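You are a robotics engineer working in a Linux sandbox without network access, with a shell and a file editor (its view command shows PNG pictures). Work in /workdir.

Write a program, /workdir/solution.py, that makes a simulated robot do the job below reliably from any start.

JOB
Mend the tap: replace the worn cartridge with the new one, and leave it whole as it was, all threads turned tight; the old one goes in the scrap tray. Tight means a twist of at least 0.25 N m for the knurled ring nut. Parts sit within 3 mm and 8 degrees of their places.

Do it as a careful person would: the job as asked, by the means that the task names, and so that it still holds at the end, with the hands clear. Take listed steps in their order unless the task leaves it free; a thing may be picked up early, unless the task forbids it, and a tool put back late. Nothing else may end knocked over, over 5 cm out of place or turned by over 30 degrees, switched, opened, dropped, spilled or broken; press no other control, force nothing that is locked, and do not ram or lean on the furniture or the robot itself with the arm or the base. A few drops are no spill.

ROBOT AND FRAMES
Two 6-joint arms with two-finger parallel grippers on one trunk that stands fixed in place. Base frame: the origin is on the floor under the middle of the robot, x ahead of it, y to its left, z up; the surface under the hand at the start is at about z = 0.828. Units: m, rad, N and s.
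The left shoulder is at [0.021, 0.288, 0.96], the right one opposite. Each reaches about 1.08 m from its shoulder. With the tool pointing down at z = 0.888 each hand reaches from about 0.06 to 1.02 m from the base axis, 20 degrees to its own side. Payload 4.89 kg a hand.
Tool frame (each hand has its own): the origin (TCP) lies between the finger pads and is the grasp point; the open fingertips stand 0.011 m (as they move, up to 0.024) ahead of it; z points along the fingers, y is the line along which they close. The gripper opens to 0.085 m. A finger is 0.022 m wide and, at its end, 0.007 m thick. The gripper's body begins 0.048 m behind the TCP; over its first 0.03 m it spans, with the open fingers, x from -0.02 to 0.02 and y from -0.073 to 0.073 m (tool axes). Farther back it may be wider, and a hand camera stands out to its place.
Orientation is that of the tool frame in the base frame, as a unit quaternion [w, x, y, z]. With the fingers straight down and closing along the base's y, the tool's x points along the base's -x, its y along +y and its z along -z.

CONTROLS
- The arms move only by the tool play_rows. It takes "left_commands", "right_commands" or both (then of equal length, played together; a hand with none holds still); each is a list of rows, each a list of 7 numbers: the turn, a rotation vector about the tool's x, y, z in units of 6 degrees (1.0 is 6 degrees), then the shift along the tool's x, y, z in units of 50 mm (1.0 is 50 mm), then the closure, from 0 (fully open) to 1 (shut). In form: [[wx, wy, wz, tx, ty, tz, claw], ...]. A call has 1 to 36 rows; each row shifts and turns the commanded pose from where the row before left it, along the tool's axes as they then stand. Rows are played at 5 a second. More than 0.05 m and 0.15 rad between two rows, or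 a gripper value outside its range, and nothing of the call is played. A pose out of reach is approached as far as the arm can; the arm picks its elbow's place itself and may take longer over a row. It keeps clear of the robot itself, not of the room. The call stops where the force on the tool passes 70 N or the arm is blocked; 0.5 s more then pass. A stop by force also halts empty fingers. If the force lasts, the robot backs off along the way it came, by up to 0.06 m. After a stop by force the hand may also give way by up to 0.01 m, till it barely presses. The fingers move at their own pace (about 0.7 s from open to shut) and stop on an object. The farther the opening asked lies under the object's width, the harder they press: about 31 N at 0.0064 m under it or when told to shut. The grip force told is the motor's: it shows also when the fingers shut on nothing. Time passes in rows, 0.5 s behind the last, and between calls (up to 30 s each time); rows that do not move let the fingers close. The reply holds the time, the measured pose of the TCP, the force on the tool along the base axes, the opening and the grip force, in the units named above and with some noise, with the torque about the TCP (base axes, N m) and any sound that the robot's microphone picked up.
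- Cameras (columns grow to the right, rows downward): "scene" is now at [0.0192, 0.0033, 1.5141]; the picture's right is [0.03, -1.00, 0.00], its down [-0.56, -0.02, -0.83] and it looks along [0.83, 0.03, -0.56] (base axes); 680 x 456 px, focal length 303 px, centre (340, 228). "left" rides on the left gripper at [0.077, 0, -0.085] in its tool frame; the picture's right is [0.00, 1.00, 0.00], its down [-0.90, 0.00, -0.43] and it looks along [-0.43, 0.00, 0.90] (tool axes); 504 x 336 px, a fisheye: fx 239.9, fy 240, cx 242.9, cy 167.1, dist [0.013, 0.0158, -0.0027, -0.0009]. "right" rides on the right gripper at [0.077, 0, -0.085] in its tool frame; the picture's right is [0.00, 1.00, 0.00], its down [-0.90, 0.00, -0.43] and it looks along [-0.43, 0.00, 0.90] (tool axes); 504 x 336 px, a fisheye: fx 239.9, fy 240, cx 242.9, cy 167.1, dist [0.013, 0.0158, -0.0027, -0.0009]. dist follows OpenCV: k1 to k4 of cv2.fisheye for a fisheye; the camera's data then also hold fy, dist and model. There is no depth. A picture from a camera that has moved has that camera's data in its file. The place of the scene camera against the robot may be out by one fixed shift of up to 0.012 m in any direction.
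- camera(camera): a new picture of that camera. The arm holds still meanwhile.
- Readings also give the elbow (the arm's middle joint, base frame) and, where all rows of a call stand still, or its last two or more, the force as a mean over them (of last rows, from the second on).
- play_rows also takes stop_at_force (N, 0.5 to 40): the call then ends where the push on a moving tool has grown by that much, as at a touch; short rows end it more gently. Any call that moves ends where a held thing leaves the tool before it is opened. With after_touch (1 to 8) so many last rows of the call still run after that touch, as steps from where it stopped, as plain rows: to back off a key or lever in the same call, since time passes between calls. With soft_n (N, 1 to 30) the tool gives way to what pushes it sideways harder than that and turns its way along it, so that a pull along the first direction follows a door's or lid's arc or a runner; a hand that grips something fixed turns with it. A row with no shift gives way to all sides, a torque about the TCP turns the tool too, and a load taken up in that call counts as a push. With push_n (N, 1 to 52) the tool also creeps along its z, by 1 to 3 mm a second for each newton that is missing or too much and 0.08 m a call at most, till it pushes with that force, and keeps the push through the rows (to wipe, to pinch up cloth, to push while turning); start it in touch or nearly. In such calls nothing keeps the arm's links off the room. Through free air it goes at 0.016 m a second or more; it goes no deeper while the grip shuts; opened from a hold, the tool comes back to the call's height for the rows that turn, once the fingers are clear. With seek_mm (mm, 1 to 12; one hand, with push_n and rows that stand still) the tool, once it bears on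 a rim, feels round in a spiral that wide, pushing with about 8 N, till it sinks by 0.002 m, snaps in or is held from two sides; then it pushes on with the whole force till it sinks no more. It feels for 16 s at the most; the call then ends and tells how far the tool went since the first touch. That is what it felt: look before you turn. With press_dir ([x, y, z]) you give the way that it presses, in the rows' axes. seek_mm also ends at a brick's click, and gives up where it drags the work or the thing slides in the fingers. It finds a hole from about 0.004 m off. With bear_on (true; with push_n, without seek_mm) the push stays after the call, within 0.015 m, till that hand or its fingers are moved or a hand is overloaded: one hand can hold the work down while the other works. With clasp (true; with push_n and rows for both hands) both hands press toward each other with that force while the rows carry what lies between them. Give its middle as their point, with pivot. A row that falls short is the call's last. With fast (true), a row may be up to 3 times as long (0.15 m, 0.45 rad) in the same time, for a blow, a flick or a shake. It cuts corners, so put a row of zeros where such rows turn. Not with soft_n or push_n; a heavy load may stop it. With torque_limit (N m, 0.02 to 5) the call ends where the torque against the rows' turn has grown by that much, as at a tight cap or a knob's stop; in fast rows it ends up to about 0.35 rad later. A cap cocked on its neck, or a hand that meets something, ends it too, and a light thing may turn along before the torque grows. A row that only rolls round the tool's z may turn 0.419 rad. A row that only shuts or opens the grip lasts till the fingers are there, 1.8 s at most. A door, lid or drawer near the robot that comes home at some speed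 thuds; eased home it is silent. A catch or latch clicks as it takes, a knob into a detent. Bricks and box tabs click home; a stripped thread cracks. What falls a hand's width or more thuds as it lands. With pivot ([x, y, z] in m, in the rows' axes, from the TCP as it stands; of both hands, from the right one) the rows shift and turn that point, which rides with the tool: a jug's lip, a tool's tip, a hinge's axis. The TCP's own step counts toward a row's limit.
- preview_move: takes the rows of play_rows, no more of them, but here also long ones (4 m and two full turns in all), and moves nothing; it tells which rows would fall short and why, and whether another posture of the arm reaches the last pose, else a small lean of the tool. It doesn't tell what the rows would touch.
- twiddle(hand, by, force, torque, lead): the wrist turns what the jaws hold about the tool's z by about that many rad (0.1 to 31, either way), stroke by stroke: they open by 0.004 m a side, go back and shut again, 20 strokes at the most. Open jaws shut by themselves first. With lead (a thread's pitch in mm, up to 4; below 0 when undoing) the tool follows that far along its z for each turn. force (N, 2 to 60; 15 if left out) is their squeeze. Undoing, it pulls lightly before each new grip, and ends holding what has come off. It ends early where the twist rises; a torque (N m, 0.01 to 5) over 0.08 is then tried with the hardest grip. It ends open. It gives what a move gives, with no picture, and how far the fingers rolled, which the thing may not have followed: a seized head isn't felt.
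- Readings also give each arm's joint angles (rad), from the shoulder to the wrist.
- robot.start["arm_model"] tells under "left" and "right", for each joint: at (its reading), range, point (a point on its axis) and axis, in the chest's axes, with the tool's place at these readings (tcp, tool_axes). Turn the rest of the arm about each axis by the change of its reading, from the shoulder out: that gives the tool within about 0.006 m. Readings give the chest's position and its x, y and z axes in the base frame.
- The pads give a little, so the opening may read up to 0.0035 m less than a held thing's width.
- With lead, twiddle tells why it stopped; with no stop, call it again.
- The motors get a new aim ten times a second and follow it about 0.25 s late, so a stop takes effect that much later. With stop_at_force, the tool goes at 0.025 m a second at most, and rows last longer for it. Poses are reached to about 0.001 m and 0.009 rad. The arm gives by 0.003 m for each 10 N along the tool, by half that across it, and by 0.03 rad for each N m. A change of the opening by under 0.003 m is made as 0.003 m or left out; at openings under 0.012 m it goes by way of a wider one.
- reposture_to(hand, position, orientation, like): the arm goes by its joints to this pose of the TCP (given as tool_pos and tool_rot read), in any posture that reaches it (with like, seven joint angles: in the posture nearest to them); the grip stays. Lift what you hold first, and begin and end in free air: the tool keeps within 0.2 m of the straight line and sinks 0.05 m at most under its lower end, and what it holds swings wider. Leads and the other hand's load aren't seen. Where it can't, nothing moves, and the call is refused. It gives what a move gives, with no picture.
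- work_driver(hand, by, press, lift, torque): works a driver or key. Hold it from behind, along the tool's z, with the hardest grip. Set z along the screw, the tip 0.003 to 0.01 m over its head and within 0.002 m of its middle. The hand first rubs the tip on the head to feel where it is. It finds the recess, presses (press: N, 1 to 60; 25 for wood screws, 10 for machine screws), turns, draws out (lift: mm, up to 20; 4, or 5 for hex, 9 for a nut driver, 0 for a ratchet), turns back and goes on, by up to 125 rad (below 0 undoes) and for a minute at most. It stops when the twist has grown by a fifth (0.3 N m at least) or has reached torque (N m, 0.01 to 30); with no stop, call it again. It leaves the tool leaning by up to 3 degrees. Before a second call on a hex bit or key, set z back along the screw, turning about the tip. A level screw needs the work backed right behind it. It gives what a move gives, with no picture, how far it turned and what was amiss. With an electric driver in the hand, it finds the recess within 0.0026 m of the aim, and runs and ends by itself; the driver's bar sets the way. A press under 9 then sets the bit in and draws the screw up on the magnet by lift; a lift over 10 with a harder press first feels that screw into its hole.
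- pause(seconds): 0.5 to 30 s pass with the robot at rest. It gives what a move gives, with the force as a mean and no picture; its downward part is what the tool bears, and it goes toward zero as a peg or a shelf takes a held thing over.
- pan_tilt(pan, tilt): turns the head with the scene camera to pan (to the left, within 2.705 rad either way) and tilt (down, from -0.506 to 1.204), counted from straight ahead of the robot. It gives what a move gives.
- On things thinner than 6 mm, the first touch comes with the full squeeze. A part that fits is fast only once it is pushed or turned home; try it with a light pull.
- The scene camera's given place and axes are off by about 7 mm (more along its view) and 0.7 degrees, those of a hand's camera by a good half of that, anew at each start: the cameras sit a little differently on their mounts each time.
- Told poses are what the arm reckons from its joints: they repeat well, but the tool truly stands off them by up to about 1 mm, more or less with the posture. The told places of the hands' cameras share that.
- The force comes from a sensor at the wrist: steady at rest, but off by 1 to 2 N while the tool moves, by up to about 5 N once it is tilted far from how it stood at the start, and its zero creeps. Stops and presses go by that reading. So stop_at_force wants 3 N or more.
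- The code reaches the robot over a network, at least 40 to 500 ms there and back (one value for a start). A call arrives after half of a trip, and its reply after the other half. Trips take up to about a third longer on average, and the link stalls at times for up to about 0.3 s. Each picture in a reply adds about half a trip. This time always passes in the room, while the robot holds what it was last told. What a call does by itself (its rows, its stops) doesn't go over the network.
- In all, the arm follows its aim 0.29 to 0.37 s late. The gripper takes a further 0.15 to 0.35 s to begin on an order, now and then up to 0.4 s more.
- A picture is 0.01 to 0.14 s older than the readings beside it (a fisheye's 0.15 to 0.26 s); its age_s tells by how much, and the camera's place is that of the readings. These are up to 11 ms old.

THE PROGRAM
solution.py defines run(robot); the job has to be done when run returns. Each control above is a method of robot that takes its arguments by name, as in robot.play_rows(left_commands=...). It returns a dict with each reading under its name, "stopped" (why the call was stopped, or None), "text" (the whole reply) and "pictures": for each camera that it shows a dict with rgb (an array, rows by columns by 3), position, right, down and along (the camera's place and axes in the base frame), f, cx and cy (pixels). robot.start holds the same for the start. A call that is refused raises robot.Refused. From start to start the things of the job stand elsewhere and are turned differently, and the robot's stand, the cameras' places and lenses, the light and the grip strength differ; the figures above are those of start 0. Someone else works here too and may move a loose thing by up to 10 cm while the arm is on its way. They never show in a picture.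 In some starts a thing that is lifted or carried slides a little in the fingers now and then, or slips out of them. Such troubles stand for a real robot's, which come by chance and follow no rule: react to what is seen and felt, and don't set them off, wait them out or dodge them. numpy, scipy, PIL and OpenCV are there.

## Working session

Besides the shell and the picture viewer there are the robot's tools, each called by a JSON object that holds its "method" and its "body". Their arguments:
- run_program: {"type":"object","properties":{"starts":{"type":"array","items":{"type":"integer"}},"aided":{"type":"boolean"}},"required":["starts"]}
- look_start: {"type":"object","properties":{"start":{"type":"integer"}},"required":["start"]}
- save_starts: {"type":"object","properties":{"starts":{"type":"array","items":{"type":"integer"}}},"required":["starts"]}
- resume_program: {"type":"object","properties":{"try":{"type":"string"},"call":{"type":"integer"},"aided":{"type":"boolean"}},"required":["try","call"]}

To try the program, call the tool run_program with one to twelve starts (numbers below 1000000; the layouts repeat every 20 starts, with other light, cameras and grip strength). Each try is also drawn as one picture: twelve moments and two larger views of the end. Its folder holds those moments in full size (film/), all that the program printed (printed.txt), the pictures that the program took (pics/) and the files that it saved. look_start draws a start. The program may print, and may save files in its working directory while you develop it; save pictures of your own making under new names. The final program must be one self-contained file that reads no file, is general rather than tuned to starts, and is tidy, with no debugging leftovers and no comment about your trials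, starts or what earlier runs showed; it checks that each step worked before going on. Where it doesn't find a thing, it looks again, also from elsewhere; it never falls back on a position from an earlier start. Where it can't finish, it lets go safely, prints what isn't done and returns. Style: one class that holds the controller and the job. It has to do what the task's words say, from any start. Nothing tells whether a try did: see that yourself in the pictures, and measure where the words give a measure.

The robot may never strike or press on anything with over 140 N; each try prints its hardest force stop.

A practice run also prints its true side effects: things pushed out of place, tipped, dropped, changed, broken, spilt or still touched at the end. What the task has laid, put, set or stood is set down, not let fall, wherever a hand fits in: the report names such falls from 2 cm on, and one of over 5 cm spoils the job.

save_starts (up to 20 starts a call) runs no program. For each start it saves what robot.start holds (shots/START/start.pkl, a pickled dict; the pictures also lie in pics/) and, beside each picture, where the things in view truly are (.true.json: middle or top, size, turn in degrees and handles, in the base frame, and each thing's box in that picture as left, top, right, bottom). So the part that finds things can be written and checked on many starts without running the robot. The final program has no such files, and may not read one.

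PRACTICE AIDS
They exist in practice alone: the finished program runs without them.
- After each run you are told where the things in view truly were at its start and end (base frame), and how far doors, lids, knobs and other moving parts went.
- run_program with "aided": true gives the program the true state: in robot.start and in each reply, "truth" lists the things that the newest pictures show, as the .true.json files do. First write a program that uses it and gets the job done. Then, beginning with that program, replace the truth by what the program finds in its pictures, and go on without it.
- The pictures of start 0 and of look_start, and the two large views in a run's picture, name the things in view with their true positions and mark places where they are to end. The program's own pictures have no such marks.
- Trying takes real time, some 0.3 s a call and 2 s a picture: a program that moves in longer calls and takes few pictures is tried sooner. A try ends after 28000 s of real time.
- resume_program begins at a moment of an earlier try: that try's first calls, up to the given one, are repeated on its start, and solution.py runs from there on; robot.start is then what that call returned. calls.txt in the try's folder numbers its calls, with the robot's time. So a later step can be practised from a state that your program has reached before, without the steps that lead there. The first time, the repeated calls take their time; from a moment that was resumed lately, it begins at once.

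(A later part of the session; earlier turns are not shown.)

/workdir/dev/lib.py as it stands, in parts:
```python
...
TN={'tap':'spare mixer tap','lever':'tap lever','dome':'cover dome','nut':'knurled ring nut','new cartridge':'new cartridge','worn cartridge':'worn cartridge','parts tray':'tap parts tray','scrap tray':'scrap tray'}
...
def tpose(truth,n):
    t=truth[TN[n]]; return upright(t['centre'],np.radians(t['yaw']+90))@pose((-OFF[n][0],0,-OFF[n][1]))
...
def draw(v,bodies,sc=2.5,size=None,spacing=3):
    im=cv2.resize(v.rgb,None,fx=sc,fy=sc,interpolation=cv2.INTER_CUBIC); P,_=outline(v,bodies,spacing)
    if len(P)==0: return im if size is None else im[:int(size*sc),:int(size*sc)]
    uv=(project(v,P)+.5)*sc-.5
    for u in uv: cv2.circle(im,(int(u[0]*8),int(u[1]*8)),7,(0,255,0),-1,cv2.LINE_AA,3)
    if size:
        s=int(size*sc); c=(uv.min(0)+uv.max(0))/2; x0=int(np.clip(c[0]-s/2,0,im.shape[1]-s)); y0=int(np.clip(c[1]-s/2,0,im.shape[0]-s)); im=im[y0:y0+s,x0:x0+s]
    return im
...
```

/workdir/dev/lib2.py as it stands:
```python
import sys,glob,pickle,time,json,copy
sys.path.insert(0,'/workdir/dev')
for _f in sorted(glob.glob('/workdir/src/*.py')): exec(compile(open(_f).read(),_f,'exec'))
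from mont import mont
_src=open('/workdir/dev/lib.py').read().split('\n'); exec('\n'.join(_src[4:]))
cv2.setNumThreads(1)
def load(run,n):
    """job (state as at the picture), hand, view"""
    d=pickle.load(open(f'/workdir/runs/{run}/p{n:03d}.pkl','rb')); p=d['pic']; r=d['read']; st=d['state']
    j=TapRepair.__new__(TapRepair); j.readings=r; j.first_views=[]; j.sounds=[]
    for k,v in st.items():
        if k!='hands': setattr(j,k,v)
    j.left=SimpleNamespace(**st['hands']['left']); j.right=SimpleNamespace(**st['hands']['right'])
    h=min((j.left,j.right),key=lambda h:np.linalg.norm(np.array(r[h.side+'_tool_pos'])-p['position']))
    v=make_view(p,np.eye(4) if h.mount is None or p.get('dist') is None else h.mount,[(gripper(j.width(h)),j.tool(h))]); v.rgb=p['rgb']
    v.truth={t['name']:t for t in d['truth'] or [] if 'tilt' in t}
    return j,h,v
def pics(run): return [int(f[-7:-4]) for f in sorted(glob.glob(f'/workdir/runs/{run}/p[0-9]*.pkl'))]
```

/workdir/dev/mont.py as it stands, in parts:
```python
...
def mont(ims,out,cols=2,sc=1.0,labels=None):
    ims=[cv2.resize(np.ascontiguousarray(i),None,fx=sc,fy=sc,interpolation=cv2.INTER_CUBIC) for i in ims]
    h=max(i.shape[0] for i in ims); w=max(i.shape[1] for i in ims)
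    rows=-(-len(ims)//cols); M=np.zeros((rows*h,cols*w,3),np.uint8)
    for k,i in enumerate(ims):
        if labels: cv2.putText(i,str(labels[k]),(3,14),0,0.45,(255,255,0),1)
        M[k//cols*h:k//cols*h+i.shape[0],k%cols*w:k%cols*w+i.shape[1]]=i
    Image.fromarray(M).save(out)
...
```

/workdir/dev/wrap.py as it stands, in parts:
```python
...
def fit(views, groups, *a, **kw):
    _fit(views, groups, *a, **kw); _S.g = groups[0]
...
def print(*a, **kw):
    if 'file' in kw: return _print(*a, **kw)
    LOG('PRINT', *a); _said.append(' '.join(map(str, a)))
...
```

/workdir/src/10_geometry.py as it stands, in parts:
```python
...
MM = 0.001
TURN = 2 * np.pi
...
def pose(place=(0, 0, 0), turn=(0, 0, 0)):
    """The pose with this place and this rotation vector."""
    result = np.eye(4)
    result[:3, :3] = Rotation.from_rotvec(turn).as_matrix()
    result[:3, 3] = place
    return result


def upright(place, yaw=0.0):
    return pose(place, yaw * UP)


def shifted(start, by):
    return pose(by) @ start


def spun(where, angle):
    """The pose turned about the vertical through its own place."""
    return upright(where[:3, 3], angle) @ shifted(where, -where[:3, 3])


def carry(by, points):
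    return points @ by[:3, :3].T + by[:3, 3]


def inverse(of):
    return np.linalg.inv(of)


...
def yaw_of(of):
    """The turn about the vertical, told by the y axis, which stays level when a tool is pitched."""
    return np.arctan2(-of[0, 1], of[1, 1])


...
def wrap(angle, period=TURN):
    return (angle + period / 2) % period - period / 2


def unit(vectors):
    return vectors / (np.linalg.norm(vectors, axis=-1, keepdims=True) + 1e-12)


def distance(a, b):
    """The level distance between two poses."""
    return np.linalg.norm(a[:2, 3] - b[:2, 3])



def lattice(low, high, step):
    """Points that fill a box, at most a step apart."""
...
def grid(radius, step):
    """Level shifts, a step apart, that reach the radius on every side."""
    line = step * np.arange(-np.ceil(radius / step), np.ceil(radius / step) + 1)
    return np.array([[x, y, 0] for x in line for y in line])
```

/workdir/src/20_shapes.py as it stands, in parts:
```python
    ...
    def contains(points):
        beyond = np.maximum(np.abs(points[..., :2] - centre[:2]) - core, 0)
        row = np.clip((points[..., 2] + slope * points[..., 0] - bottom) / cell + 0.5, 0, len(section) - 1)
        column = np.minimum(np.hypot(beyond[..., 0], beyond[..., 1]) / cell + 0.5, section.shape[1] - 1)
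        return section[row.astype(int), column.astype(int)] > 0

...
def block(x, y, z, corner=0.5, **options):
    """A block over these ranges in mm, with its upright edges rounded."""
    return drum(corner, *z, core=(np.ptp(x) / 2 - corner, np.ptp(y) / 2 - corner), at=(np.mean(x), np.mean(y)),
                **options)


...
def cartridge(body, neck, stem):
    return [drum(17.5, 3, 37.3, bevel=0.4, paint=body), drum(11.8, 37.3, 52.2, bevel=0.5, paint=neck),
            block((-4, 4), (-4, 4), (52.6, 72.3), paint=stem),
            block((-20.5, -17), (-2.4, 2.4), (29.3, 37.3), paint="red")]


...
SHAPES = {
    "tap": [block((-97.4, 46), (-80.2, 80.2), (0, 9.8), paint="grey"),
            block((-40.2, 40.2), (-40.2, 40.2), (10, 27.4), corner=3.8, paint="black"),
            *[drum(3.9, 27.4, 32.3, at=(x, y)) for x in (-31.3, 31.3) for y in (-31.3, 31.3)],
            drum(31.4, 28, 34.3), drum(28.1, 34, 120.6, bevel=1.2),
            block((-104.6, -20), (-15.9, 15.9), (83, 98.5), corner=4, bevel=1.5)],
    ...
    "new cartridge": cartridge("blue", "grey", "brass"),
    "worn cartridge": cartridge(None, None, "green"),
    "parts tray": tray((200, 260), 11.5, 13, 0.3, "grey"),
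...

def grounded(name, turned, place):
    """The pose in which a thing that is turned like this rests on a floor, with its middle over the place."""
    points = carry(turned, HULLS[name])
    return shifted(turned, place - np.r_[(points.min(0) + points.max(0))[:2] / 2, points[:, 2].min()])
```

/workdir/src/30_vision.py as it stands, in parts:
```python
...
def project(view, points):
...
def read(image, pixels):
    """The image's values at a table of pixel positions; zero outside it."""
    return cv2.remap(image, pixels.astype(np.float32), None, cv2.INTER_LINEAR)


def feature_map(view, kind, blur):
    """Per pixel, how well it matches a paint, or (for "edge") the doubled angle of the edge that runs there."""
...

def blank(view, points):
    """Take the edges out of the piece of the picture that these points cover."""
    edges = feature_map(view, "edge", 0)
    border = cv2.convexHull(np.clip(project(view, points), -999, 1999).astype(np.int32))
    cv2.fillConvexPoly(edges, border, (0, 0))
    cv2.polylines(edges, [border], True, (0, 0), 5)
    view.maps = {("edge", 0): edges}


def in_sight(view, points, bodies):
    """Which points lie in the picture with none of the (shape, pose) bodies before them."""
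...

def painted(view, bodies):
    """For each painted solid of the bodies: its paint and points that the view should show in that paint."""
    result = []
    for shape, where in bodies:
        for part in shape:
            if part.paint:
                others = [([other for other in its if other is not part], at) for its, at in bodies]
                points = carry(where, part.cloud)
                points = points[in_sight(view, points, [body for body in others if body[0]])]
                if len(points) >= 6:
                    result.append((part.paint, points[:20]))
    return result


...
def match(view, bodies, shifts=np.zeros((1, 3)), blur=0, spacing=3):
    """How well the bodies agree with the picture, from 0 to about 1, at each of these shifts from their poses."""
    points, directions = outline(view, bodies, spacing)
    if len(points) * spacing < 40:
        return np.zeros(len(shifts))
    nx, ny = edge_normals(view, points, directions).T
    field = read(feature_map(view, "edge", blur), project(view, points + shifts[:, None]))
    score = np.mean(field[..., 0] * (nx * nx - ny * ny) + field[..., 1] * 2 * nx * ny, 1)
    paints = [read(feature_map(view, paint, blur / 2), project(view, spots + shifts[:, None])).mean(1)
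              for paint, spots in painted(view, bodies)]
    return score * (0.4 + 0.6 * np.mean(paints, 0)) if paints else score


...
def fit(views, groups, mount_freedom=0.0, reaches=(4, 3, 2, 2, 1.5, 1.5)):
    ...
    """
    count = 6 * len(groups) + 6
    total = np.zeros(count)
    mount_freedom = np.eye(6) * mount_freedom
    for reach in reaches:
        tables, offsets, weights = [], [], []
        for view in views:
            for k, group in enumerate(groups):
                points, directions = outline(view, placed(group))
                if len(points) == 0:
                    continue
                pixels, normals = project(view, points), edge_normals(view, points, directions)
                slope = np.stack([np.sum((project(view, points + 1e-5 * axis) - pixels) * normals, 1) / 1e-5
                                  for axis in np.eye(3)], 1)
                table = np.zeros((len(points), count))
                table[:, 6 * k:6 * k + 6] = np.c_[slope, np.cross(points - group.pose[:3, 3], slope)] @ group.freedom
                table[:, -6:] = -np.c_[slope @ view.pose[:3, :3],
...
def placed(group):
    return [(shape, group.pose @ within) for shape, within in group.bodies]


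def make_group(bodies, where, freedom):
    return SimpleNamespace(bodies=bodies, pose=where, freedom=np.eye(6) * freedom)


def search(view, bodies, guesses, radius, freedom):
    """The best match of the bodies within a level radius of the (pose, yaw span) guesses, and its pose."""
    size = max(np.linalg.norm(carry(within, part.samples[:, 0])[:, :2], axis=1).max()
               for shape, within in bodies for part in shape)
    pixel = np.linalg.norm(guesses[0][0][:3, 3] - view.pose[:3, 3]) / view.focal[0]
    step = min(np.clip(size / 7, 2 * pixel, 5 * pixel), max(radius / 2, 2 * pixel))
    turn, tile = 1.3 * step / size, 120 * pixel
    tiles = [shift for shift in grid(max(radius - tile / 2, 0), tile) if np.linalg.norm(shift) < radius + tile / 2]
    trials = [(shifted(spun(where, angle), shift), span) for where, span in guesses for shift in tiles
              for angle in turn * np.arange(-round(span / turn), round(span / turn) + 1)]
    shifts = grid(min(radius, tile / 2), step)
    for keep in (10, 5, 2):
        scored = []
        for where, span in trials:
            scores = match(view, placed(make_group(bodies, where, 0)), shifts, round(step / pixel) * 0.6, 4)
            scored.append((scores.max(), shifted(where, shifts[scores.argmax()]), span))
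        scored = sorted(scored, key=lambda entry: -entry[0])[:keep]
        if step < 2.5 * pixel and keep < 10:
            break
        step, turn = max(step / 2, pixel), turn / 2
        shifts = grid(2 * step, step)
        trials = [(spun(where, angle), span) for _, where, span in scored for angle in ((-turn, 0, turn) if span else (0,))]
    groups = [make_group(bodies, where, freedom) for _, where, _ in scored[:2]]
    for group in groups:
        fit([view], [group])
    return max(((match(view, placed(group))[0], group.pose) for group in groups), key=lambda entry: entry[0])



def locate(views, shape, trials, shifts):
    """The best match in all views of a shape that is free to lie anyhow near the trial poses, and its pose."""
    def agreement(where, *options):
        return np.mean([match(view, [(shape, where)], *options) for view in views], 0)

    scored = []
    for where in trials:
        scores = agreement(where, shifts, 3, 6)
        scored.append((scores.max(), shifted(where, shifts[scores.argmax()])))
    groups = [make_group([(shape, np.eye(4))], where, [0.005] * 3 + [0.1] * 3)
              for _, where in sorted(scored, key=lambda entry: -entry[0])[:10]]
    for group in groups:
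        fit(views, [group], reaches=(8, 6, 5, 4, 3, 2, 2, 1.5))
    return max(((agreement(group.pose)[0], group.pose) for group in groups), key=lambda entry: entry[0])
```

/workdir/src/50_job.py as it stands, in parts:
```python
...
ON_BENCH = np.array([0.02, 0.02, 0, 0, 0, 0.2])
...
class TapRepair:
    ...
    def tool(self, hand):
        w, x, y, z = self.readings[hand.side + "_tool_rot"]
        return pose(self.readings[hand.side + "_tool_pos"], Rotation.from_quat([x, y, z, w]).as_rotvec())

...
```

```bash
cd /workdir; grep -v ' \. [lr] [0-9]* ' runs/017_start9/log.txt | cut -c1-150 | sed -n '/> pick_up right/,/> offer/p' | head -50;  grep -v ' \. [lr] [0-9]* ' runs/017_start9/log.txt | cut -c1-150 | sed -n '/> pick_up right/,/> offer/p' | tail -12
```

```text
152 t294   > pick_up right worn cartridge
156 t301    = measure tap True q0.56 err [-1.1  0.2  0.5] yaw 0.5 tilt 0.0/0 cpu0
161 t309   > put_down right
163 t313    > note_slip right
164 t315     !! the worn cartridge slipped out of the fingers
164 t315  PRINT Trouble while trying to put the worn cartridge in the scrap tray: the worn cartridge slipped out of the fingers
165 t317  > scrap
165 t317   > pick_up right worn cartridge
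165 t317    > find right worn cartridge
180 t340     = inspect right worn cartridge False q0.16 [ 565.  -183.5  900.6] err [21.2  7.  19.9] yaw -13.5 tilt 155.5/90 cpu5
184 t352     = sighting worn cartridge q0.27 [ 520.7 -149.8  852.5] err [-1.6  1.8  3. ] yaw -3.2 tilt 90.0/90 cpu3
199 t377     = inspect right worn cartridge False q0.27 [ 520.  -151.4  849. ] err [-1.   0.5  1.8] yaw -44.3 tilt 88.8/90 cpu5
199 t377     = sighting worn cartridge q0.26 [524.3 143.9 854. ] err [ 21.7 306.5   4.5] yaw 33.2 tilt 90.0/90 cpu2
215 t411     = inspect right worn cartridge False q0.16 [526.6 161.5 901.1] err [  3.9 327.2  24.7] yaw 107.0 tilt 142.4/90 cpu4
219 t423     = sighting worn cartridge q0.14 [ 664.5 -319.2  850.9] err [ 133.9 -168.2    1.4] yaw -16.6 tilt 90.0/90 cpu3
219 t423     = sighting worn cartridge q0.31 [ 774.1 -237.2  851.5] err [239.1 -14.7   2. ] yaw 175.6 tilt 90.0/90 cpu3
234 t451     = inspect right worn cartridge False q0.17 [ 747.3 -237.4  879.9] err [232.3 -29.6   5.9] yaw -133.9 tilt 136.1/90 cpu4
238 t463     = sighting worn cartridge q0.17 [ 519.2 -133.2  829.5] err [-11.3  53.8  17.5] yaw -104.4 tilt 0.0/90 cpu2
238 t463     = sighting worn cartridge q0.12 [862.5  28.5 829.4] err [332.  215.6  17.4] yaw -107.3 tilt 0.0/90 cpu3
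241 t471     = sighting worn cartridge q0.13 [1034.2 -208.2  854.9] err [529.6 -47.6   5.4] yaw 28.8 tilt 90.0/90 cpu3
241 t471     = sighting worn cartridge q0.12 [ 906.5 -183.3  855.1] err [368.8 -31.2   5.6] yaw -28.1 tilt 90.0/90 cpu3
244 t480     = sighting worn cartridge q0.16 [ 661.7 -534.2  856.4] err [ 136.9 -311.4    6.9] yaw 159.3 tilt 90.0/90 cpu3
244 t480     = sighting worn cartridge q0.16 [ 691.7 -609.1  851.7] err [ 178.4 -454.5    2.2] yaw 11.8 tilt 90.0/90 cpu3
247 t490     = sighting worn cartridge q0.19 [678.   10.  827.9] err [147.5 197.   15.9] yaw -102.3 tilt 0.0/90 cpu2
247 t490     = sighting worn cartridge q0.18 [805.2 191.  854.5] err [278.8 413.9   5. ] yaw 161.9 tilt 90.0/90 cpu3
250 t500     = sighting worn cartridge q0.18 [ 784.6 -558.4  850.7] err [ 248.8 -406.8    1.2] yaw -24.8 tilt 90.0/90 cpu3
250 t500     = sighting worn cartridge q0.12 [ 528.  -577.3  852.1] err [  12.6 -423.7    2.6] yaw 8.3 tilt 90.0/90 cpu3
253 t514     = sighting worn cartridge q0.08 [575.5 505.2 831.7] err [ 45.  692.2  19.7] yaw -102.2 tilt 0.0/90 cpu3
253 t514     = sighting worn cartridge q0.07 [848.8 307.5 828.8] err [318.3 494.4  16.8] yaw -103.6 tilt 0.0/90 cpu3
257 t526     = sighting worn cartridge q0.15 [ 705.5 -271.8  855.2] err [168.4 -49.7   5.7] yaw 178.9 tilt 90.0/90 cpu3
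257 t526     = sighting worn cartridge q0.18 [ 696.3 -707.8  853.1] err [ 158.2 -485.9    3.6] yaw -179.4 tilt 90.0/90 cpu3
260 t538     = sighting worn cartridge q0.18 [694.4 543.9 854.6] err [173.2 766.1   5.1] yaw 153.5 tilt 90.0/90 cpu3
260 t538     = sighting worn cartridge q0.18 [828.9 334.7 829.4] err [298.4 521.8  17.4] yaw -106.8 tilt 0.0/90 cpu3
263 t547     = sighting worn cartridge q0.15 [576.2 718.9 830.1] err [ 45.7 905.9  18.1] yaw -105.7 tilt 0.0/90 cpu2
263 t547     = sighting worn cartridge q0.13 [635.3 655.7 853.8] err [ 96.2 808.1   4.3] yaw -30.2 tilt 90.0/90 cpu2
266 t555     = sighting worn cartridge q0.52 [870.5 748.6 852.1] err [362.  965.1   2.6] yaw 131.3 tilt 90.0/90 cpu2
267 t557      !! the right hand has no room for the work
267 t557  PRINT Trouble while trying to put the worn cartridge in the scrap tray: the right hand has no room for the work
267 t557  > scrap
267 t557   > pick_up right worn cartridge
267 t557    > find right worn cartridge
282 t579     = inspect right worn cartridge False q0.17 [ 569.7 -168.1  892. ] err [14.6 14.1 19.6] yaw 4.9 tilt 132.8/90 cpu4
286 t591     = sighting worn cartridge q0.26 [ 520.9 -149.5  847.9] err [-0.8  2.2 -1.6] yaw -2.3 tilt 90.0/90 cpu2
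301 t615     = inspect right worn cartridge False q0.34 [ 521.3 -151.1  851.6] err [-1.   0.5  2.1] yaw 10.7 tilt 92.0/90 cpu5
301 t615     = sighting worn cartridge q0.15 [532.6 -61.3 853.6] err [ 21.5 156.9   4.1] yaw 136.1 tilt 90.0/90 cpu3
305 t631     = sighting worn cartridge q0.15 [ 666.7 -319.2  849.3] err [ 134.9 -168.1   -0.2] yaw -18.5 tilt 90.0/90 cpu3
305 t631     = sighting worn cartridge q0.13 [ 684.6 -227.2  852.8] err [189.4 -27.9   3.3] yaw 96.0 tilt 90.0/90 cpu3
308 t640     = sighting worn cartridge q0.67 [456.6  94.3 852.6] err [-45.3 257.6   3.1] yaw 34.9 tilt 90.0/90 cpu2
323 t662     = inspect right worn cartridge False q0.15 [460.5  42.8 895.9] err [-59.4 254.   22.8] yaw -119.4 tilt 134.2/90 cpu4
323 t662     = sighting worn cartridge q0.34 [521.9 131.6 852.7] err [-30.1 290.8   3.2] yaw -53.6 tilt 90.0/90 cpu3
833 t1861  PRINT Trouble while trying to put the worn cartridge in the scrap tray: the right hand has no room for the work
833 t1861  > scrap
833 t1861   > pick_up right worn cartridge
833 t1861    > find right worn cartridge
848 t1885     = inspect right worn cartridge False q0.17 [ 549.4 -138.3  902.3] err [19.7 35.3 20.9] yaw 86.2 tilt 158.4/90 cpu5
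852 t1894     = sighting worn cartridge q0.31 [ 520.2 -149.6  850.3] err [-1.   2.2  0.8] yaw -1.6 tilt 90.0/90 cpu2
867 t1920     = inspect right worn cartridge True q0.36 [ 520.9 -150.4  851.4] err [-1.3  1.2  2.1] yaw 22.3 tilt 92.0/90 cpu5
867 t1920    > lying_grip right worn cartridge
867 t1920     !! the worn cartridge cannot be gripped where it lies
867 t1920  PRINT Trouble while trying to put the worn cartridge in the scrap tray: the worn cartridge cannot be gripped where it lies
868 t1928  > scrap
869 t1931  > offer left new cartridge
```

```bash
cd /workdir; sed -n 1,40p dev/lib.py | cut -c1-200; cat dev/mont.py; grep -n camera runs/017_start9/calls.txt | awk '{print $1}' | sed -n '28,44p' | tr '\n' ' '
```

```text
import sys,glob,pickle,time,json
sys.path.insert(0,'/workdir/dev')
for _f in sorted(glob.glob('/workdir/src/[123]*.py')): exec(compile(open(_f).read(),_f,'exec'))
from mont import mont
np.set_printoptions(precision=2,suppress=True,linewidth=200)
def q2pose(p,q):
    T=pose(p); T[:3,:3]=Rotation.from_quat([q[1],q[2],q[3],q[0]]).as_matrix(); return T
def loadv(run,name,mount=None,hand=None):
    d=pickle.load(open(f'{run}/{name}.pkl','rb')); p=d['pic']; r=d['read']
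    if hand is None: hand=min(('left','right'),key=lambda h:np.linalg.norm(np.array(r[h+'_tool_pos'])-p['position']))
    T=q2pose(r[hand+'_tool_pos'],r[hand+'_tool_rot']); w=r[hand+'_gripper_width']
    v=make_view(p,np.eye(4) if mount is None else mount,[(gripper(w),T)]); v.rgb=p['rgb']; v.tool=T; v.name=name
    v.truth={t['name']:t for t in d['truth'] or [] if 'tilt' in t}; return v
TN={'tap':'spare mixer tap','lever':'tap lever','dome':'cover dome','nut':'knurled ring nut','new cartridge':'new cartridge','worn cartridge':'worn cartridge','parts tray':'tap parts tray','scrap tray
OFF={'tap':(-.031,.0675),'lever':(-.0325,.0175),'dome':(0,.0155),'nut':(0,.008),'new cartridge':(-.0015,.036),'worn cartridge':(-.0015,.036),'parts tray':(0,.0065),'scrap tray':(0,.015)}
def tpose(truth,n):
    t=truth[TN[n]]; return upright(t['centre'],np.radians(t['yaw']+90))@pose((-OFF[n][0],0,-OFF[n][1]))
def G(bodies,T,free): return SimpleNamespace(bodies=bodies,pose=T,freedom=np.diag(free) if np.ndim(free)==1 else free)
def B(n,z=0): return (SHAPES[n],pose((0,0,z)))
def draw(v,bodies,sc=2.5,size=None,spacing=3):
    im=cv2.resize(v.rgb,None,fx=sc,fy=sc,interpolation=cv2.INTER_CUBIC); P,_=outline(v,bodies,spacing)
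    if len(P)==0: return im if size is None else im[:int(size*sc),:int(size*sc)]
    uv=(project(v,P)+.5)*sc-.5
    for u in uv: cv2.circle(im,(int(u[0]*8),int(u[1]*8)),7,(0,255,0),-1,cv2.LINE_AA,3)
    if size:
        s=int(size*sc); c=(uv.min(0)+uv.max(0))/2; x0=int(np.clip(c[0]-s/2,0,im.shape[1]-s)); y0=int(np.clip(c[1]-s/2,0,im.shape[0]-s)); im=im[y0:y0+s,x0:x0+s]
    return im
RUNS=sorted(glob.glob('/workdir/runs/013_*'))+['/workdir/runs/009_start0']
PLANAR=[.02,.02,.001,0,0,.2]
import sys,pickle,numpy as np,cv2
from PIL import Image
def load(f):
    if f.endswith('.pkl'): return pickle.load(open(f,'rb'))['pic']['rgb']
    return np.array(Image.open(f).convert('RGB'))
def mont(ims,out,cols=2,sc=1.0,labels=None):
    ims=[cv2.resize(np.ascontiguousarray(i),None,fx=sc,fy=sc,interpolation=cv2.INTER_CUBIC) for i in ims]
    h=max(i.shape[0] for i in ims); w=max(i.shape[1] for i in ims)
    rows=-(-len(ims)//cols); M=np.zeros((rows*h,cols*w,3),np.uint8)
    for k,i in enumerate(ims):
        if labels: cv2.putText(i,str(labels[k]),(3,14),0,0.45,(255,255,0),1)
        M[k//cols*h:k//cols*h+i.shape[0],k%cols*w:k%cols*w+i.shape[1]]=i
    Image.fromarray(M).save(out)
if __name__=='__main__':
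    out,cols,sc=sys.argv[1],int(sys.argv[2]),float(sys.argv[3])
    mont([load(f) for f in sys.argv[4:]],out,cols,sc,[f.split('/')[-1] for f in sys.argv[4:]])
152:152 156:156 170:170 175:175 180:180 184:184 189:189 194:194 199:199 205:205 210:210 215:215 219:219 224:224 229:229 234:234 238:238 
```

```bash
cd /workdir; R=runs/017_start9; python dev/mont.py view/a.png 3 0.9 $R/p184.pkl $R/p189.pkl $R/p194.pkl $R/p199.pkl $R/p156.pkl $R/p170.pkl
```

```text
(no output)
```

View /workdir/view/a.png

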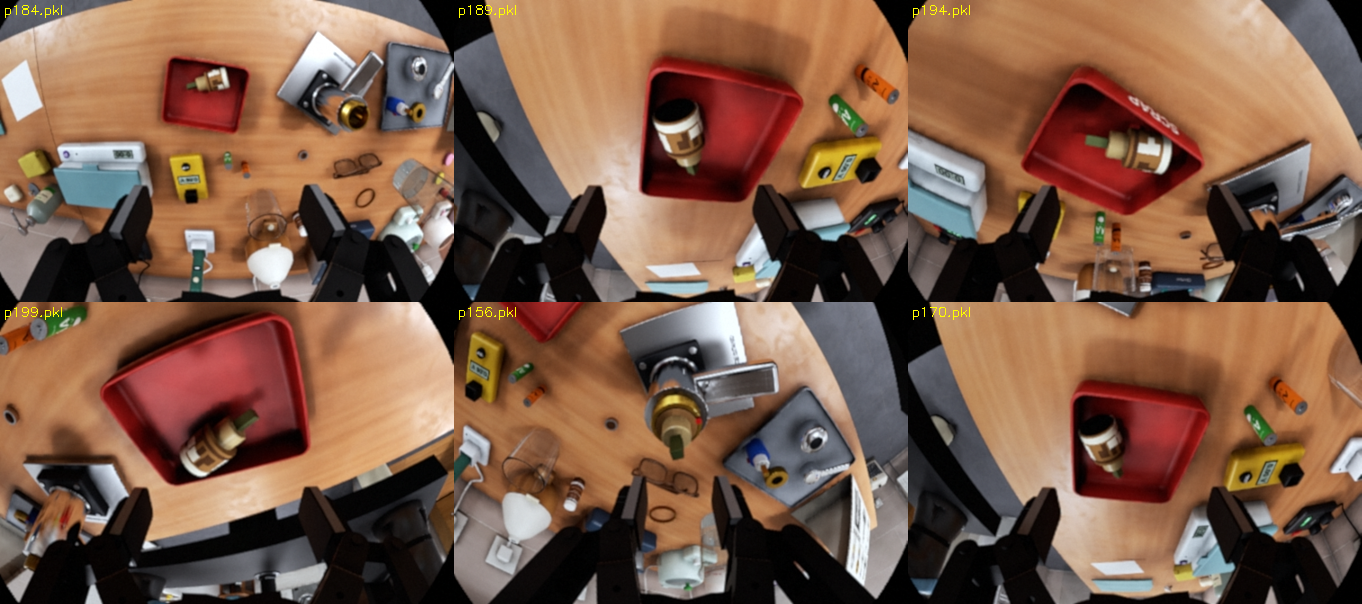

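```bash
cd /workdir; grep -v ' \. [lr] [0-9]* ' runs/017_start13/log.txt | cut -c1-150 | sed -n '/> offer left new/,/confirm left new/p' | head -24; echo; cut -c1-165 runs/017_start19/log.txt | sed -n '/> pick_up left nut/,/> scrap/p' | grep -v 'torque\| \. l [0-9]* at' | head -24;  echo; cut -c1-165 runs/017_start6/log.txt | sed -n '/^31[4-9] /,/^334 /p' | grep -v 'torque\| \. l [0-9]* at' | head -24
```

```text
172 t353  > offer left new cartridge
172 t353   > pick_up left new cartridge
179 t365    = measure new cartridge True q0.54 err [-0.2 -0.1 -0. ] yaw 5.4 tilt 0.0/0 cpu1
184 t373    = measure new cartridge True q0.53 err [ 1.2 -2.7  0. ] yaw 140.0 tilt 0.0/0 cpu0
189 t381    = measure new cartridge True q0.47 err [ 1.5  0.3 -0. ] yaw -52.8 tilt 0.0/0 cpu1
194 t392    = measure new cartridge True q0.43 err [-0.1  0.1 -0. ] yaw 3.9 tilt 0.0/0 cpu1
199 t399    = measure new cartridge True q0.54 err [ 1.1 -2.6 -0. ] yaw 139.5 tilt 0.0/0 cpu0
204 t408    = measure new cartridge True q0.48 err [ 1.5  0.7 -0. ] yaw -51.4 tilt 0.0/0 cpu1
204 t408    !! the new cartridge is not where it was
204 t408  PRINT Trouble while trying to put in the new cartridge: the new cartridge is not where it was
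205 t412  > offer left new cartridge
205 t412   > pick_up left new cartridge
205 t412    > find left new cartridge
221 t440     = inspect left new cartridge True q0.44 [607.3 159.1 831.8] err [-0.1 -0.1 -0.2] yaw 1.5 tilt 0.5/0 cpu5
227 t456    = measure new cartridge True q0.54 err [ 0.  -0.3  0. ] yaw -0.5 tilt 0.0/0 cpu0
236 t472   = measure_grip left new cartridge q0.53 grip [ 0.2  0.1 76.6] [-0.1 -0.1] err [-0.3 -0.1  0.5] yaw 0.3 tilt 0.1/0 PRIOR [-0.3 -0.3  0. ] ya
236 t472   = measure tap True q0.61 err [0.2 0.2 0.5] yaw -0.1 tilt 0.0/0 cpu0
237 t474   = gap left 40.2 cpu0
238 t479   = gap left 0.5 cpu0
242 t484   = measure tap True q0.66 err [0.3 0.3 0.5] yaw -0.1 tilt 0.0/0 cpu0
242 t484  = confirm left new cartridge q0.67 dz 0.8 err [-0.2  0.2  0.8] yaw 1.3 tilt 0.0/0 cpu0

 78 t134  > pick_up left nut
 83 t140   = measure tap True q0.56 err [1.4 1.6 0.5] yaw 0.2 tilt 0.0/0 cpu0
 85 t144   . l 2 stop_a=8 at [684.8 102.9 976.6] F [-0.7  0.5  0. ] Tz 0.01 w64.8  
 86 t145   . l 1 stop_a=8 at [684.9 101.8 977. ] F [-0.4  0.3  0.1] Tz 0.01 w64.8  
 87 t147   > unscrew left
113 t240   . l 5 stop_a=8 at [684.8 102.5 991.6] F [-0.2  0.1 -0.8] Tz 0.0 w49.1  
114 t242  > put_down left
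119 t249   = measure_grip left nut q0.38 grip [ 0.4  0.7 25.6] [-0.  -0.2] err [ 1.5  1.1 -0.1] yaw -108.5 tilt 0.4/3 PRIOR [ 1.6  1.3 -1.4] yaw -108.5 tilt 0.4/3 cp
119 t249   = measure parts tray True q0.80 err [2.4 1.  0.5] yaw 0.1 tilt 0.0/0 cpu0
119 t249   = measure dome True q0.69 err [0.7 1.8 0.5] yaw -0.3 tilt 0.0/0 cpu0
122 t256   . l 18 stop_a=3.5 at [720.1 319.3 858.6] F [-0.3 -0.3  1.2] Tz 0.0 w48.8 the force on the tool changed by a 
127 t261   = measure nut True q0.47 err [0.8 1.1 0. ] yaw -108.1 tilt 0.0/0 cpu0
128 t264  . l 2 stop_a=18 at [720.  319.4 983.7] F [-0.1 -0.3 -0.2] Tz 0.0 w65.2  
128 t264  > scrap
206 t390    > pick_up left nut
212 t398     = measure nut True q0.49 err [1.  1.5 0. ] yaw -108.1 tilt 0.0/0 cpu0
214 t402     . l 2 stop_a=8 at [719.3 319.9 865.5] F [-0.1  1.   1.6] Tz 0.03 w64.8 the force on the tool changed by a 
215 t404     . l 1 stop_a=8 at [719.5 319.7 865.2] F [-0.4  0.2  3. ] Tz -0.01 w65.2 the force on the tool changed by a 
216 t405     . l 1 stop_a=8 at [719.6 320.1 865.3] F [ 0.3 -0.4  1.1] Tz 0.03 w64.8 the force on the tool changed by a 
216 t405     !! the left hand fell short of its aim
216 t405  PRINT Trouble while trying to screw the ring nut tight: the left hand fell short of its aim
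217 t408  . l 2 stop_a=18 at [719.2 319.5 920.1] F [ 0.3 -0.3 -0.3] Tz -0.01 w64.8  
217 t408  > screw_on
217 t408   > offer left nut

316 t732   . l 18 stop_a=3.5 at [551.5 262.8 852.6] F [ 0.4 -0.2  1.2] Tz 0.0 w56.4 the force on the tool changed by a 
321 t738   = measure dome True q0.69 err [0.6 0.3 0.5] yaw -6.5 tilt 0.0/0 cpu0
321 t738  > press_on dome
321 t738   > offer left dome
321 t738    > pick_up left dome
327 t746     = measure dome True q0.74 err [0.4 0.1 0.5] yaw -6.5 tilt 0.0/0 cpu0
329 t751     . l 2 stop_a=8 at [550.5 262.  856.1] F [0.7 0.  0.3] Tz 0.0 w72.1  
331 t756     . l 5 stop_a=20 at [550.6 262.1 868.1] F [ 0.   0.2 -1.3] Tz -0.01 w56.4  
332 t758     > note_slip left
333 t760      !! the dome slipped out of the fingers
333 t760  PRINT Trouble while trying to press on the dome: the dome slipped out of the fingers
335 t766  . l 2 stop_a=18 at [549.9 262.1 970.8] F [-0.4  0.  -1.5] Tz -0.01 w16.0  
335 t766  > press_on dome
335 t766   > offer left dome
335 t766    > pick_up left dome
335 t766     > find left dome
351 t798      = inspect left dome True q0.61 [546.8 272.7 832.1] err [-0.1  0.7  0.6] yaw 155.3 tilt 0.4/0 cpu3
358 t818     = measure dome True q0.65 err [-0.2  0.6  0.5] yaw 155.3 tilt 0.0/0 cpu0
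360 t823     . l 2 stop_a=8 at [546.7 272.4 855.9] F [0.  0.5 0. ] Tz 0.0 w72.4  
362 t827     . l 5 stop_a=20 at [546.1 272.4 867.8] F [ 0.7 -0.1 -0.7] Tz 0.0 w56.8  
368 t843    = measure_grip left dome q0.62 grip [ 0.1 -0.3 23.1] [-0.   0.1] err [-0.3  1.   1.1] yaw 149.7 tilt 0.4/0 PRIOR [-0.3  0.9  0.2] yaw 149.7 tilt 0.4/0 cp
368 t843    = measure tap True q0.59 err [-0.1 -0.1  0.5] yaw 0.5 tilt 0.0/0 cpu0
369 t845    = gap left 58.3 cpu0
370 t852    . l 27 stop_a=6 at [628.8  43.9 973.4] F [ 0.8 -0.3  1.9] Tz 0.01 w56.4 the force on the tool changed by a 
```

```bash
cd /workdir; export OMP_NUM_THREADS=1 OPENBLAS_NUM_THREADS=1; cat > dev/v1.py <<'E'
from lib2 import *
ims=[]
for n in (179,184,189,227):
    j,h,v=load('017_start13',n); T=tpose(v.truth,'new cartridge')
    ims.append(draw(v,[(SHAPES['new cartridge'][-1:],T)],3,110))
    turns = [T @ upright((0, 0, 0), angle) for angle in np.arange(90) * TURN / 90]
    spots = np.array([carry(turned, SHAPES['new cartridge'][-1].cloud) for turned in turns])
    red = read(feature_map(v, "red", 0.7), project(v, spots)).mean(1); print(n,red.max(),red.argmax(),red[0], np.degrees(wrap(yaw_of(j.tool(h))-yaw_of(T))))
mont(ims,'/workdir/view/a.png',4)
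E
cd dev; python v1.py
```

```text
179 0.4869271 1 0.3863426 -39.724829336919726
184 0.29783526 1 0.24748662 5.383771645457438
189 0.0 0 0.0 139.7036251236796
227 0.355578 1 0.3348152 1.2901149647190666
```

View /workdir/view/a.png

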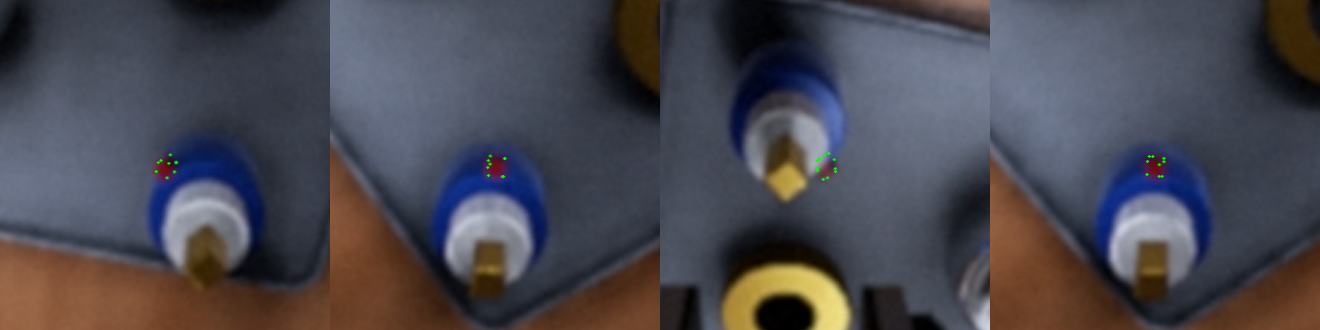

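```bash
cd /workdir/dev; export OMP_NUM_THREADS=1 OPENBLAS_NUM_THREADS=1; cat > v2.py <<'E'
from lib2 import *
import re,os
runs=[os.path.basename(r) for r in sorted(glob.glob('/workdir/runs/01[67]_*'))]
# colour statistics of painted solids at the true pose
st={}
for run in runs:
    log=open(f'/workdir/runs/{run}/log.txt').read()
    for name in ('new cartridge','worn cartridge','nut','scrap tray'):
        ns=[int(m) for m in re.findall(r'^ *(\d+) t *\d+ +. measure %s True'%name,log,re.M)]
        ns=[n for n in ns if n in pics(run)][-2:]
        for n in ns:
            j,h,v=load(run,n)
            if h.mount is None or TN[name] not in v.truth or v.truth[TN[name]]['tilt']>3: continue
            T=tpose(v.truth,name)
            if np.linalg.norm(T[:3,3]-v.pose[:3,3])>.3: continue
            g=make_group([(SHAPES[name],np.eye(4))],T,ON_BENCH*[.1,.1,1,1,1,.1]); fit([v],[g]); T=g.pose
            for k,part in enumerate(SHAPES[name]):
                others=[p for p in SHAPES[name] if p is not part]
                P=carry(T,part.cloud); P=P[in_sight(v,P,[(others,T)] if others else [])]
                if len(P)<6: continue
                c=np.median(read(v.image,project(v,P)[None])[0],0)
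                hsv=cv2.cvtColor(np.float32(c/255)[None,None],cv2.COLOR_RGB2HSV)[0,0]
                sc=read(feature_map(v,part.paint,0),project(v,P)[None]).mean() if part.paint else -1
                st.setdefault((name,k,part.paint),[]).append(np.r_[wrap(hsv[0]-100,360)+100,hsv[1:],sc])
for k,a in st.items():
    a=np.array(a); print(k,len(a)); print('   ',*[np.percentile(a[:,i],[0,10,50,90,100]) for i in range(4)])
E
python v2.py
```

```text
('new cartridge', 0, 'blue') 22
    [218.98 221.01 226.24 230.75 236.1 ] [0.54 0.64 0.71 0.79 0.84] [0.14 0.21 0.35 0.48 0.57] [0.56 0.68 0.81 0.95 0.98]
('new cartridge', 1, 'grey') 22
    [-27.58  -2.51  35.67 232.31 253.48] [0.01 0.02 0.06 0.1  0.15] [0.36 0.42 0.59 0.71 0.74] [0.95 0.97 0.99 1.   1.  ]
('new cartridge', 2, 'brass') 22
    [31.12 34.34 37.37 40.19 41.94] [0.48 0.53 0.67 0.77 0.78] [0.28 0.37 0.46 0.56 0.69] [0.14 0.27 0.56 0.82 0.93]
('new cartridge', 3, 'red') 22
    [-21.12 -15.92  -8.34  -4.64  -0.22] [0.38 0.63 0.8  0.86 0.89] [0.15 0.17 0.33 0.48 0.54] [0.02 0.5  0.69 0.83 0.87]
('worn cartridge', 0, None) 18
    [17.15 18.5  25.34 28.9  31.1 ] [0.53 0.58 0.66 0.72 0.81] [0.27 0.33 0.42 0.48 0.5 ] [-1. -1. -1. -1. -1.]
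('worn cartridge', 1, None) 18
    [32.11 33.4  36.73 40.86 42.63] [0.41 0.42 0.48 0.53 0.58] [0.46 0.49 0.59 0.64 0.65] [-1. -1. -1. -1. -1.]
('worn cartridge', 2, 'green') 18
    [38.79 41.24 50.33 70.19 77.22] [0.39 0.4  0.58 0.73 0.78] [0.16 0.2  0.24 0.3  0.31] [0.12 0.2  0.33 0.63 0.78]
('worn cartridge', 3, 'red') 18
    [1.74 1.79 2.93 3.97 4.04] [0.85 0.87 0.89 0.91 0.93] [0.44 0.49 0.58 0.61 0.62] [0.87 0.88 0.93 0.96 0.96]
('nut', 0, 'brass') 18
    [34.03 34.33 36.51 38.17 38.51] [0.86 0.86 0.87 0.89 0.9 ] [0.19 0.24 0.3  0.35 0.4 ] [0.18 0.3  0.49 0.86 0.88]
('scrap tray', 0, 'red') 19
    [0.26 0.74 1.57 2.97 3.54] [0.76 0.78 0.82 0.87 0.89] [0.33 0.36 0.46 0.54 0.56] [0.88 0.92 0.94 0.98 1.  ]
```

```bash
cd /workdir; cp -r src /tmp/src_v2; python - <<'E'
import re
def sub(path, old, new):
    s=open(path).read(); assert s.count(old)==1, (path, s.count(old), old[:60]); open(path,'w').write(s.replace(old,new))
def between(path, a, b, new):
    s=open(path).read(); i=s.index(a); j=s.index(b,i); open(path,'w').write(s[:i]+new+s[j:])
G,S,V,J='src/10_geometry.py','src/20_shapes.py','src/30_vision.py','src/50_job.py'
sub(G,"b[:2, 3])\n\n\n\n","b[:2, 3])\n\n\n")
sub(S,'block((-20.5, -17), (-2.4, 2.4), (29.3, 37.3), paint="red")]','block((-20.5, -17), (-2.4, 2.4), (29.3, 37.3))]')
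sub(S,'cartridge(None, None, "green")','cartridge(None, "brass", "green")')
between(S,'HUES = ','def grounded','''HUES = {"red": (349, 21, 0.45), "brass": (42, 11, 0.35), "green": (72, 35, 0.25), "blue": (226, 20, 0.45)}


''')
between(V,'def blank(','def painted(','''def changes(view, earlier, known):
    """Per pixel, how much has changed round it since an earlier view from the same place, but for the known hulls."""
    now, near = view.image * np.median(earlier.image / (view.image + 1), (0, 1)), np.ones((5, 5), np.uint8)
    difference = np.maximum(now - cv2.dilate(earlier.image, near), cv2.erode(earlier.image, near) - now).max(2)
    changed = np.clip(difference / 12 - 0.5, 0, 1).astype(np.float32)
    for hull in known:
        border = cv2.convexHull(np.clip(project(view, hull), -999, 1999).astype(np.int32))
        cv2.fillConvexPoly(changed, border, 0)
        cv2.polylines(changed, [border], True, 0, 7)
    return cv2.GaussianBlur(changed, (0, 0), 8)


def unhidden(view, points, bodies):
    """Which points have none of the (shape, pose) bodies between them and the camera."""
    clear = np.ones(len(points), bool)
    for shape, where in bodies:
        start = carry(inverse(where), points)
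        ray = unit(carry(inverse(where), view.pose[:3, 3]) - start) + 1e-9
        for part in shape:
            walls = (np.array([part.low, part.high])[:, None] - start) / ray
            enter, leave = np.maximum(walls.min(0).max(1), 1.2 * MM), walls.max(0).min(1)
            test = clear & (enter < leave)
            if test.any():
                way = np.linspace(enter[test], leave[test], 16)[..., None]
                clear[test] = ~part.contains(start[test] + way * ray[test]).any(0)
    return clear


def in_sight(view, points):
    """Which points lie in the picture with none of the view's blockers before them."""
    pixels = project(view, points)
    framed = np.all((pixels > 4) & (pixels < np.array(view.image.shape[1::-1]) - 5), 1)
    return framed & unhidden(view, points, view.blockers)


def outline(view, bodies, spacing=3):
    """The visible edges of (shape, pose) bodies: points `spacing` pixels apart, directions, and the share in sight."""
    found = []
    for shape, where in bodies:
        samples = np.concatenate([part.samples for part in shape])
        facing = np.einsum("nkc,nc->nk", samples[:, 2:], carry(inverse(where), view.pose[:3, 3]) - samples[:, 0]) > 0
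        crease = np.einsum("nc,nc->n", samples[:, 2], samples[:, 3]) < 0.75
        samples = samples[(facing[:, 0] != facing[:, 1]) | (crease & facing[:, 0])] @ where[:3, :3].T
        samples[:, 0] += where[:3, 3]
        found.append(samples)
    found = np.concatenate(found)
    lifted = found[:, 0] + 0.4 * MM * unit(found[:, 2] + found[:, 3])
    kept = np.flatnonzero(unhidden(view, lifted, bodies))
    kept = kept[np.unique(np.floor(project(view, found[kept, 0]) / spacing) @ [1, 1000], return_index=True)[1]]
    seen = kept[in_sight(view, lifted[kept])]
    return found[seen, 0], found[seen, 1], len(seen) / max(len(kept), 1)


''')
sub(V,'points = points[in_sight(view, points, [body for body in others if body[0]])]','points = points[in_sight(view, points) & unhidden(view, points, others)]')
sub(V,'''    points, directions = outline(view, bodies, spacing)
''','''    points, directions, share = outline(view, bodies, spacing)
''')
sub(V,'''    score = np.mean(field[..., 0] * (nx * nx - ny * ny) + field[..., 1] * 2 * nx * ny, 1)
''','''    score = np.mean(field[..., 0] * (nx * nx - ny * ny) + field[..., 1] * 2 * nx * ny, 1) * min(2 * share, 1)
''')
sub(V,'points, directions = outline(view, placed(group))','points, directions, _ = outline(view, placed(group))')
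between(V,'def search(','def locate(','''def search(view, bodies, guess, span, radius, freedom):
    """The best match of the bodies within a yaw span and a level radius of the guessed pose, and its pose."""
    size = max(np.linalg.norm(carry(within, part.samples[:, 0])[:, :2], axis=1).max()
               for shape, within in bodies for part in shape)
    pixel = np.linalg.norm(guess[:3, 3] - view.pose[:3, 3]) / view.focal[0]
    step = min(np.clip(size / 7, 2 * pixel, 5 * pixel), max(radius / 2, 2 * pixel))
    turn, tile = 1.3 * step / size, 120 * pixel
    tiles = [shift for shift in grid(max(radius - tile / 2, 0), tile) if np.linalg.norm(shift) < radius + tile / 2]
    trials = [shifted(spun(guess, angle), shift) for shift in tiles
              for angle in turn * np.arange(-round(span / turn), round(span / turn) + 1)]
    shifts, unblocked = grid(min(radius, tile / 2), step), SimpleNamespace(**vars(view) | {"blockers": []})
    for keep in (10, 5, 2):
        scored = []
        for where in trials:
            scores = match(unblocked if shifts.max() > 0.03 else view, placed(make_group(bodies, where, 0)),
                           shifts, round(step / pixel) * 0.6, 4)
            scores[np.linalg.norm(where[:3, 3] + shifts - guess[:3, 3], axis=1) > radius + 2 * step] = -1
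            scored.append((scores.max(), shifted(where, shifts[scores.argmax()])))
        best = [where for _, where in sorted(scored, key=lambda entry: -entry[0])[:keep]]
        if step < 2.5 * pixel and keep < 10:
            break
        step, turn = max(step / 2, pixel), turn / 2
        shifts = grid(2 * step, step)
        trials = [spun(where, angle) for where in best for angle in ((-turn, 0, turn) if span else (0,))]
    groups = [make_group(bodies, where, freedom) for where in best[:2]]
    for group in groups:
        fit([view], [group])
    return max(((match(view, placed(group))[0], group.pose) for group in groups), key=lambda entry: entry[0])


''')
E
grep -n "" src/30_vision.py | sed -n '14,26p'
```

```text
14:        links = np.maximum(behind - 0.03, 0)
15:        return ((behind > -0.0007) & (np.abs(points[..., 0]) < 0.012 + np.minimum(links, 0.008))
16:                & (side > -0.0007) & (side < 0.009 + 2 * links))
17:    return [SimpleNamespace(contains=contains, low=np.array([-0.02, -0.1, -0.08]), high=np.array([0.02, 0.1, 0.025]))]
18:
19:
20:def make_view(picture, mount, blockers=()):
21:    """A picture with its lens and its pose, corrected by how the camera sits on its mount."""
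22:    told = pose(picture["position"])
23:    told[:3, :3] = Rotation.from_matrix(np.c_[picture["right"], picture["down"], picture["along"]]).as_matrix()
24:    rgb = np.asarray(picture["rgb"], np.float32)
25:    return SimpleNamespace(told=told, pose=told @ mount, image=cv2.GaussianBlur(rgb, (0, 0), 0.7), maps={},
26:                           focal=np.array([picture["f"], picture.get("fy", picture["f"])]),
```

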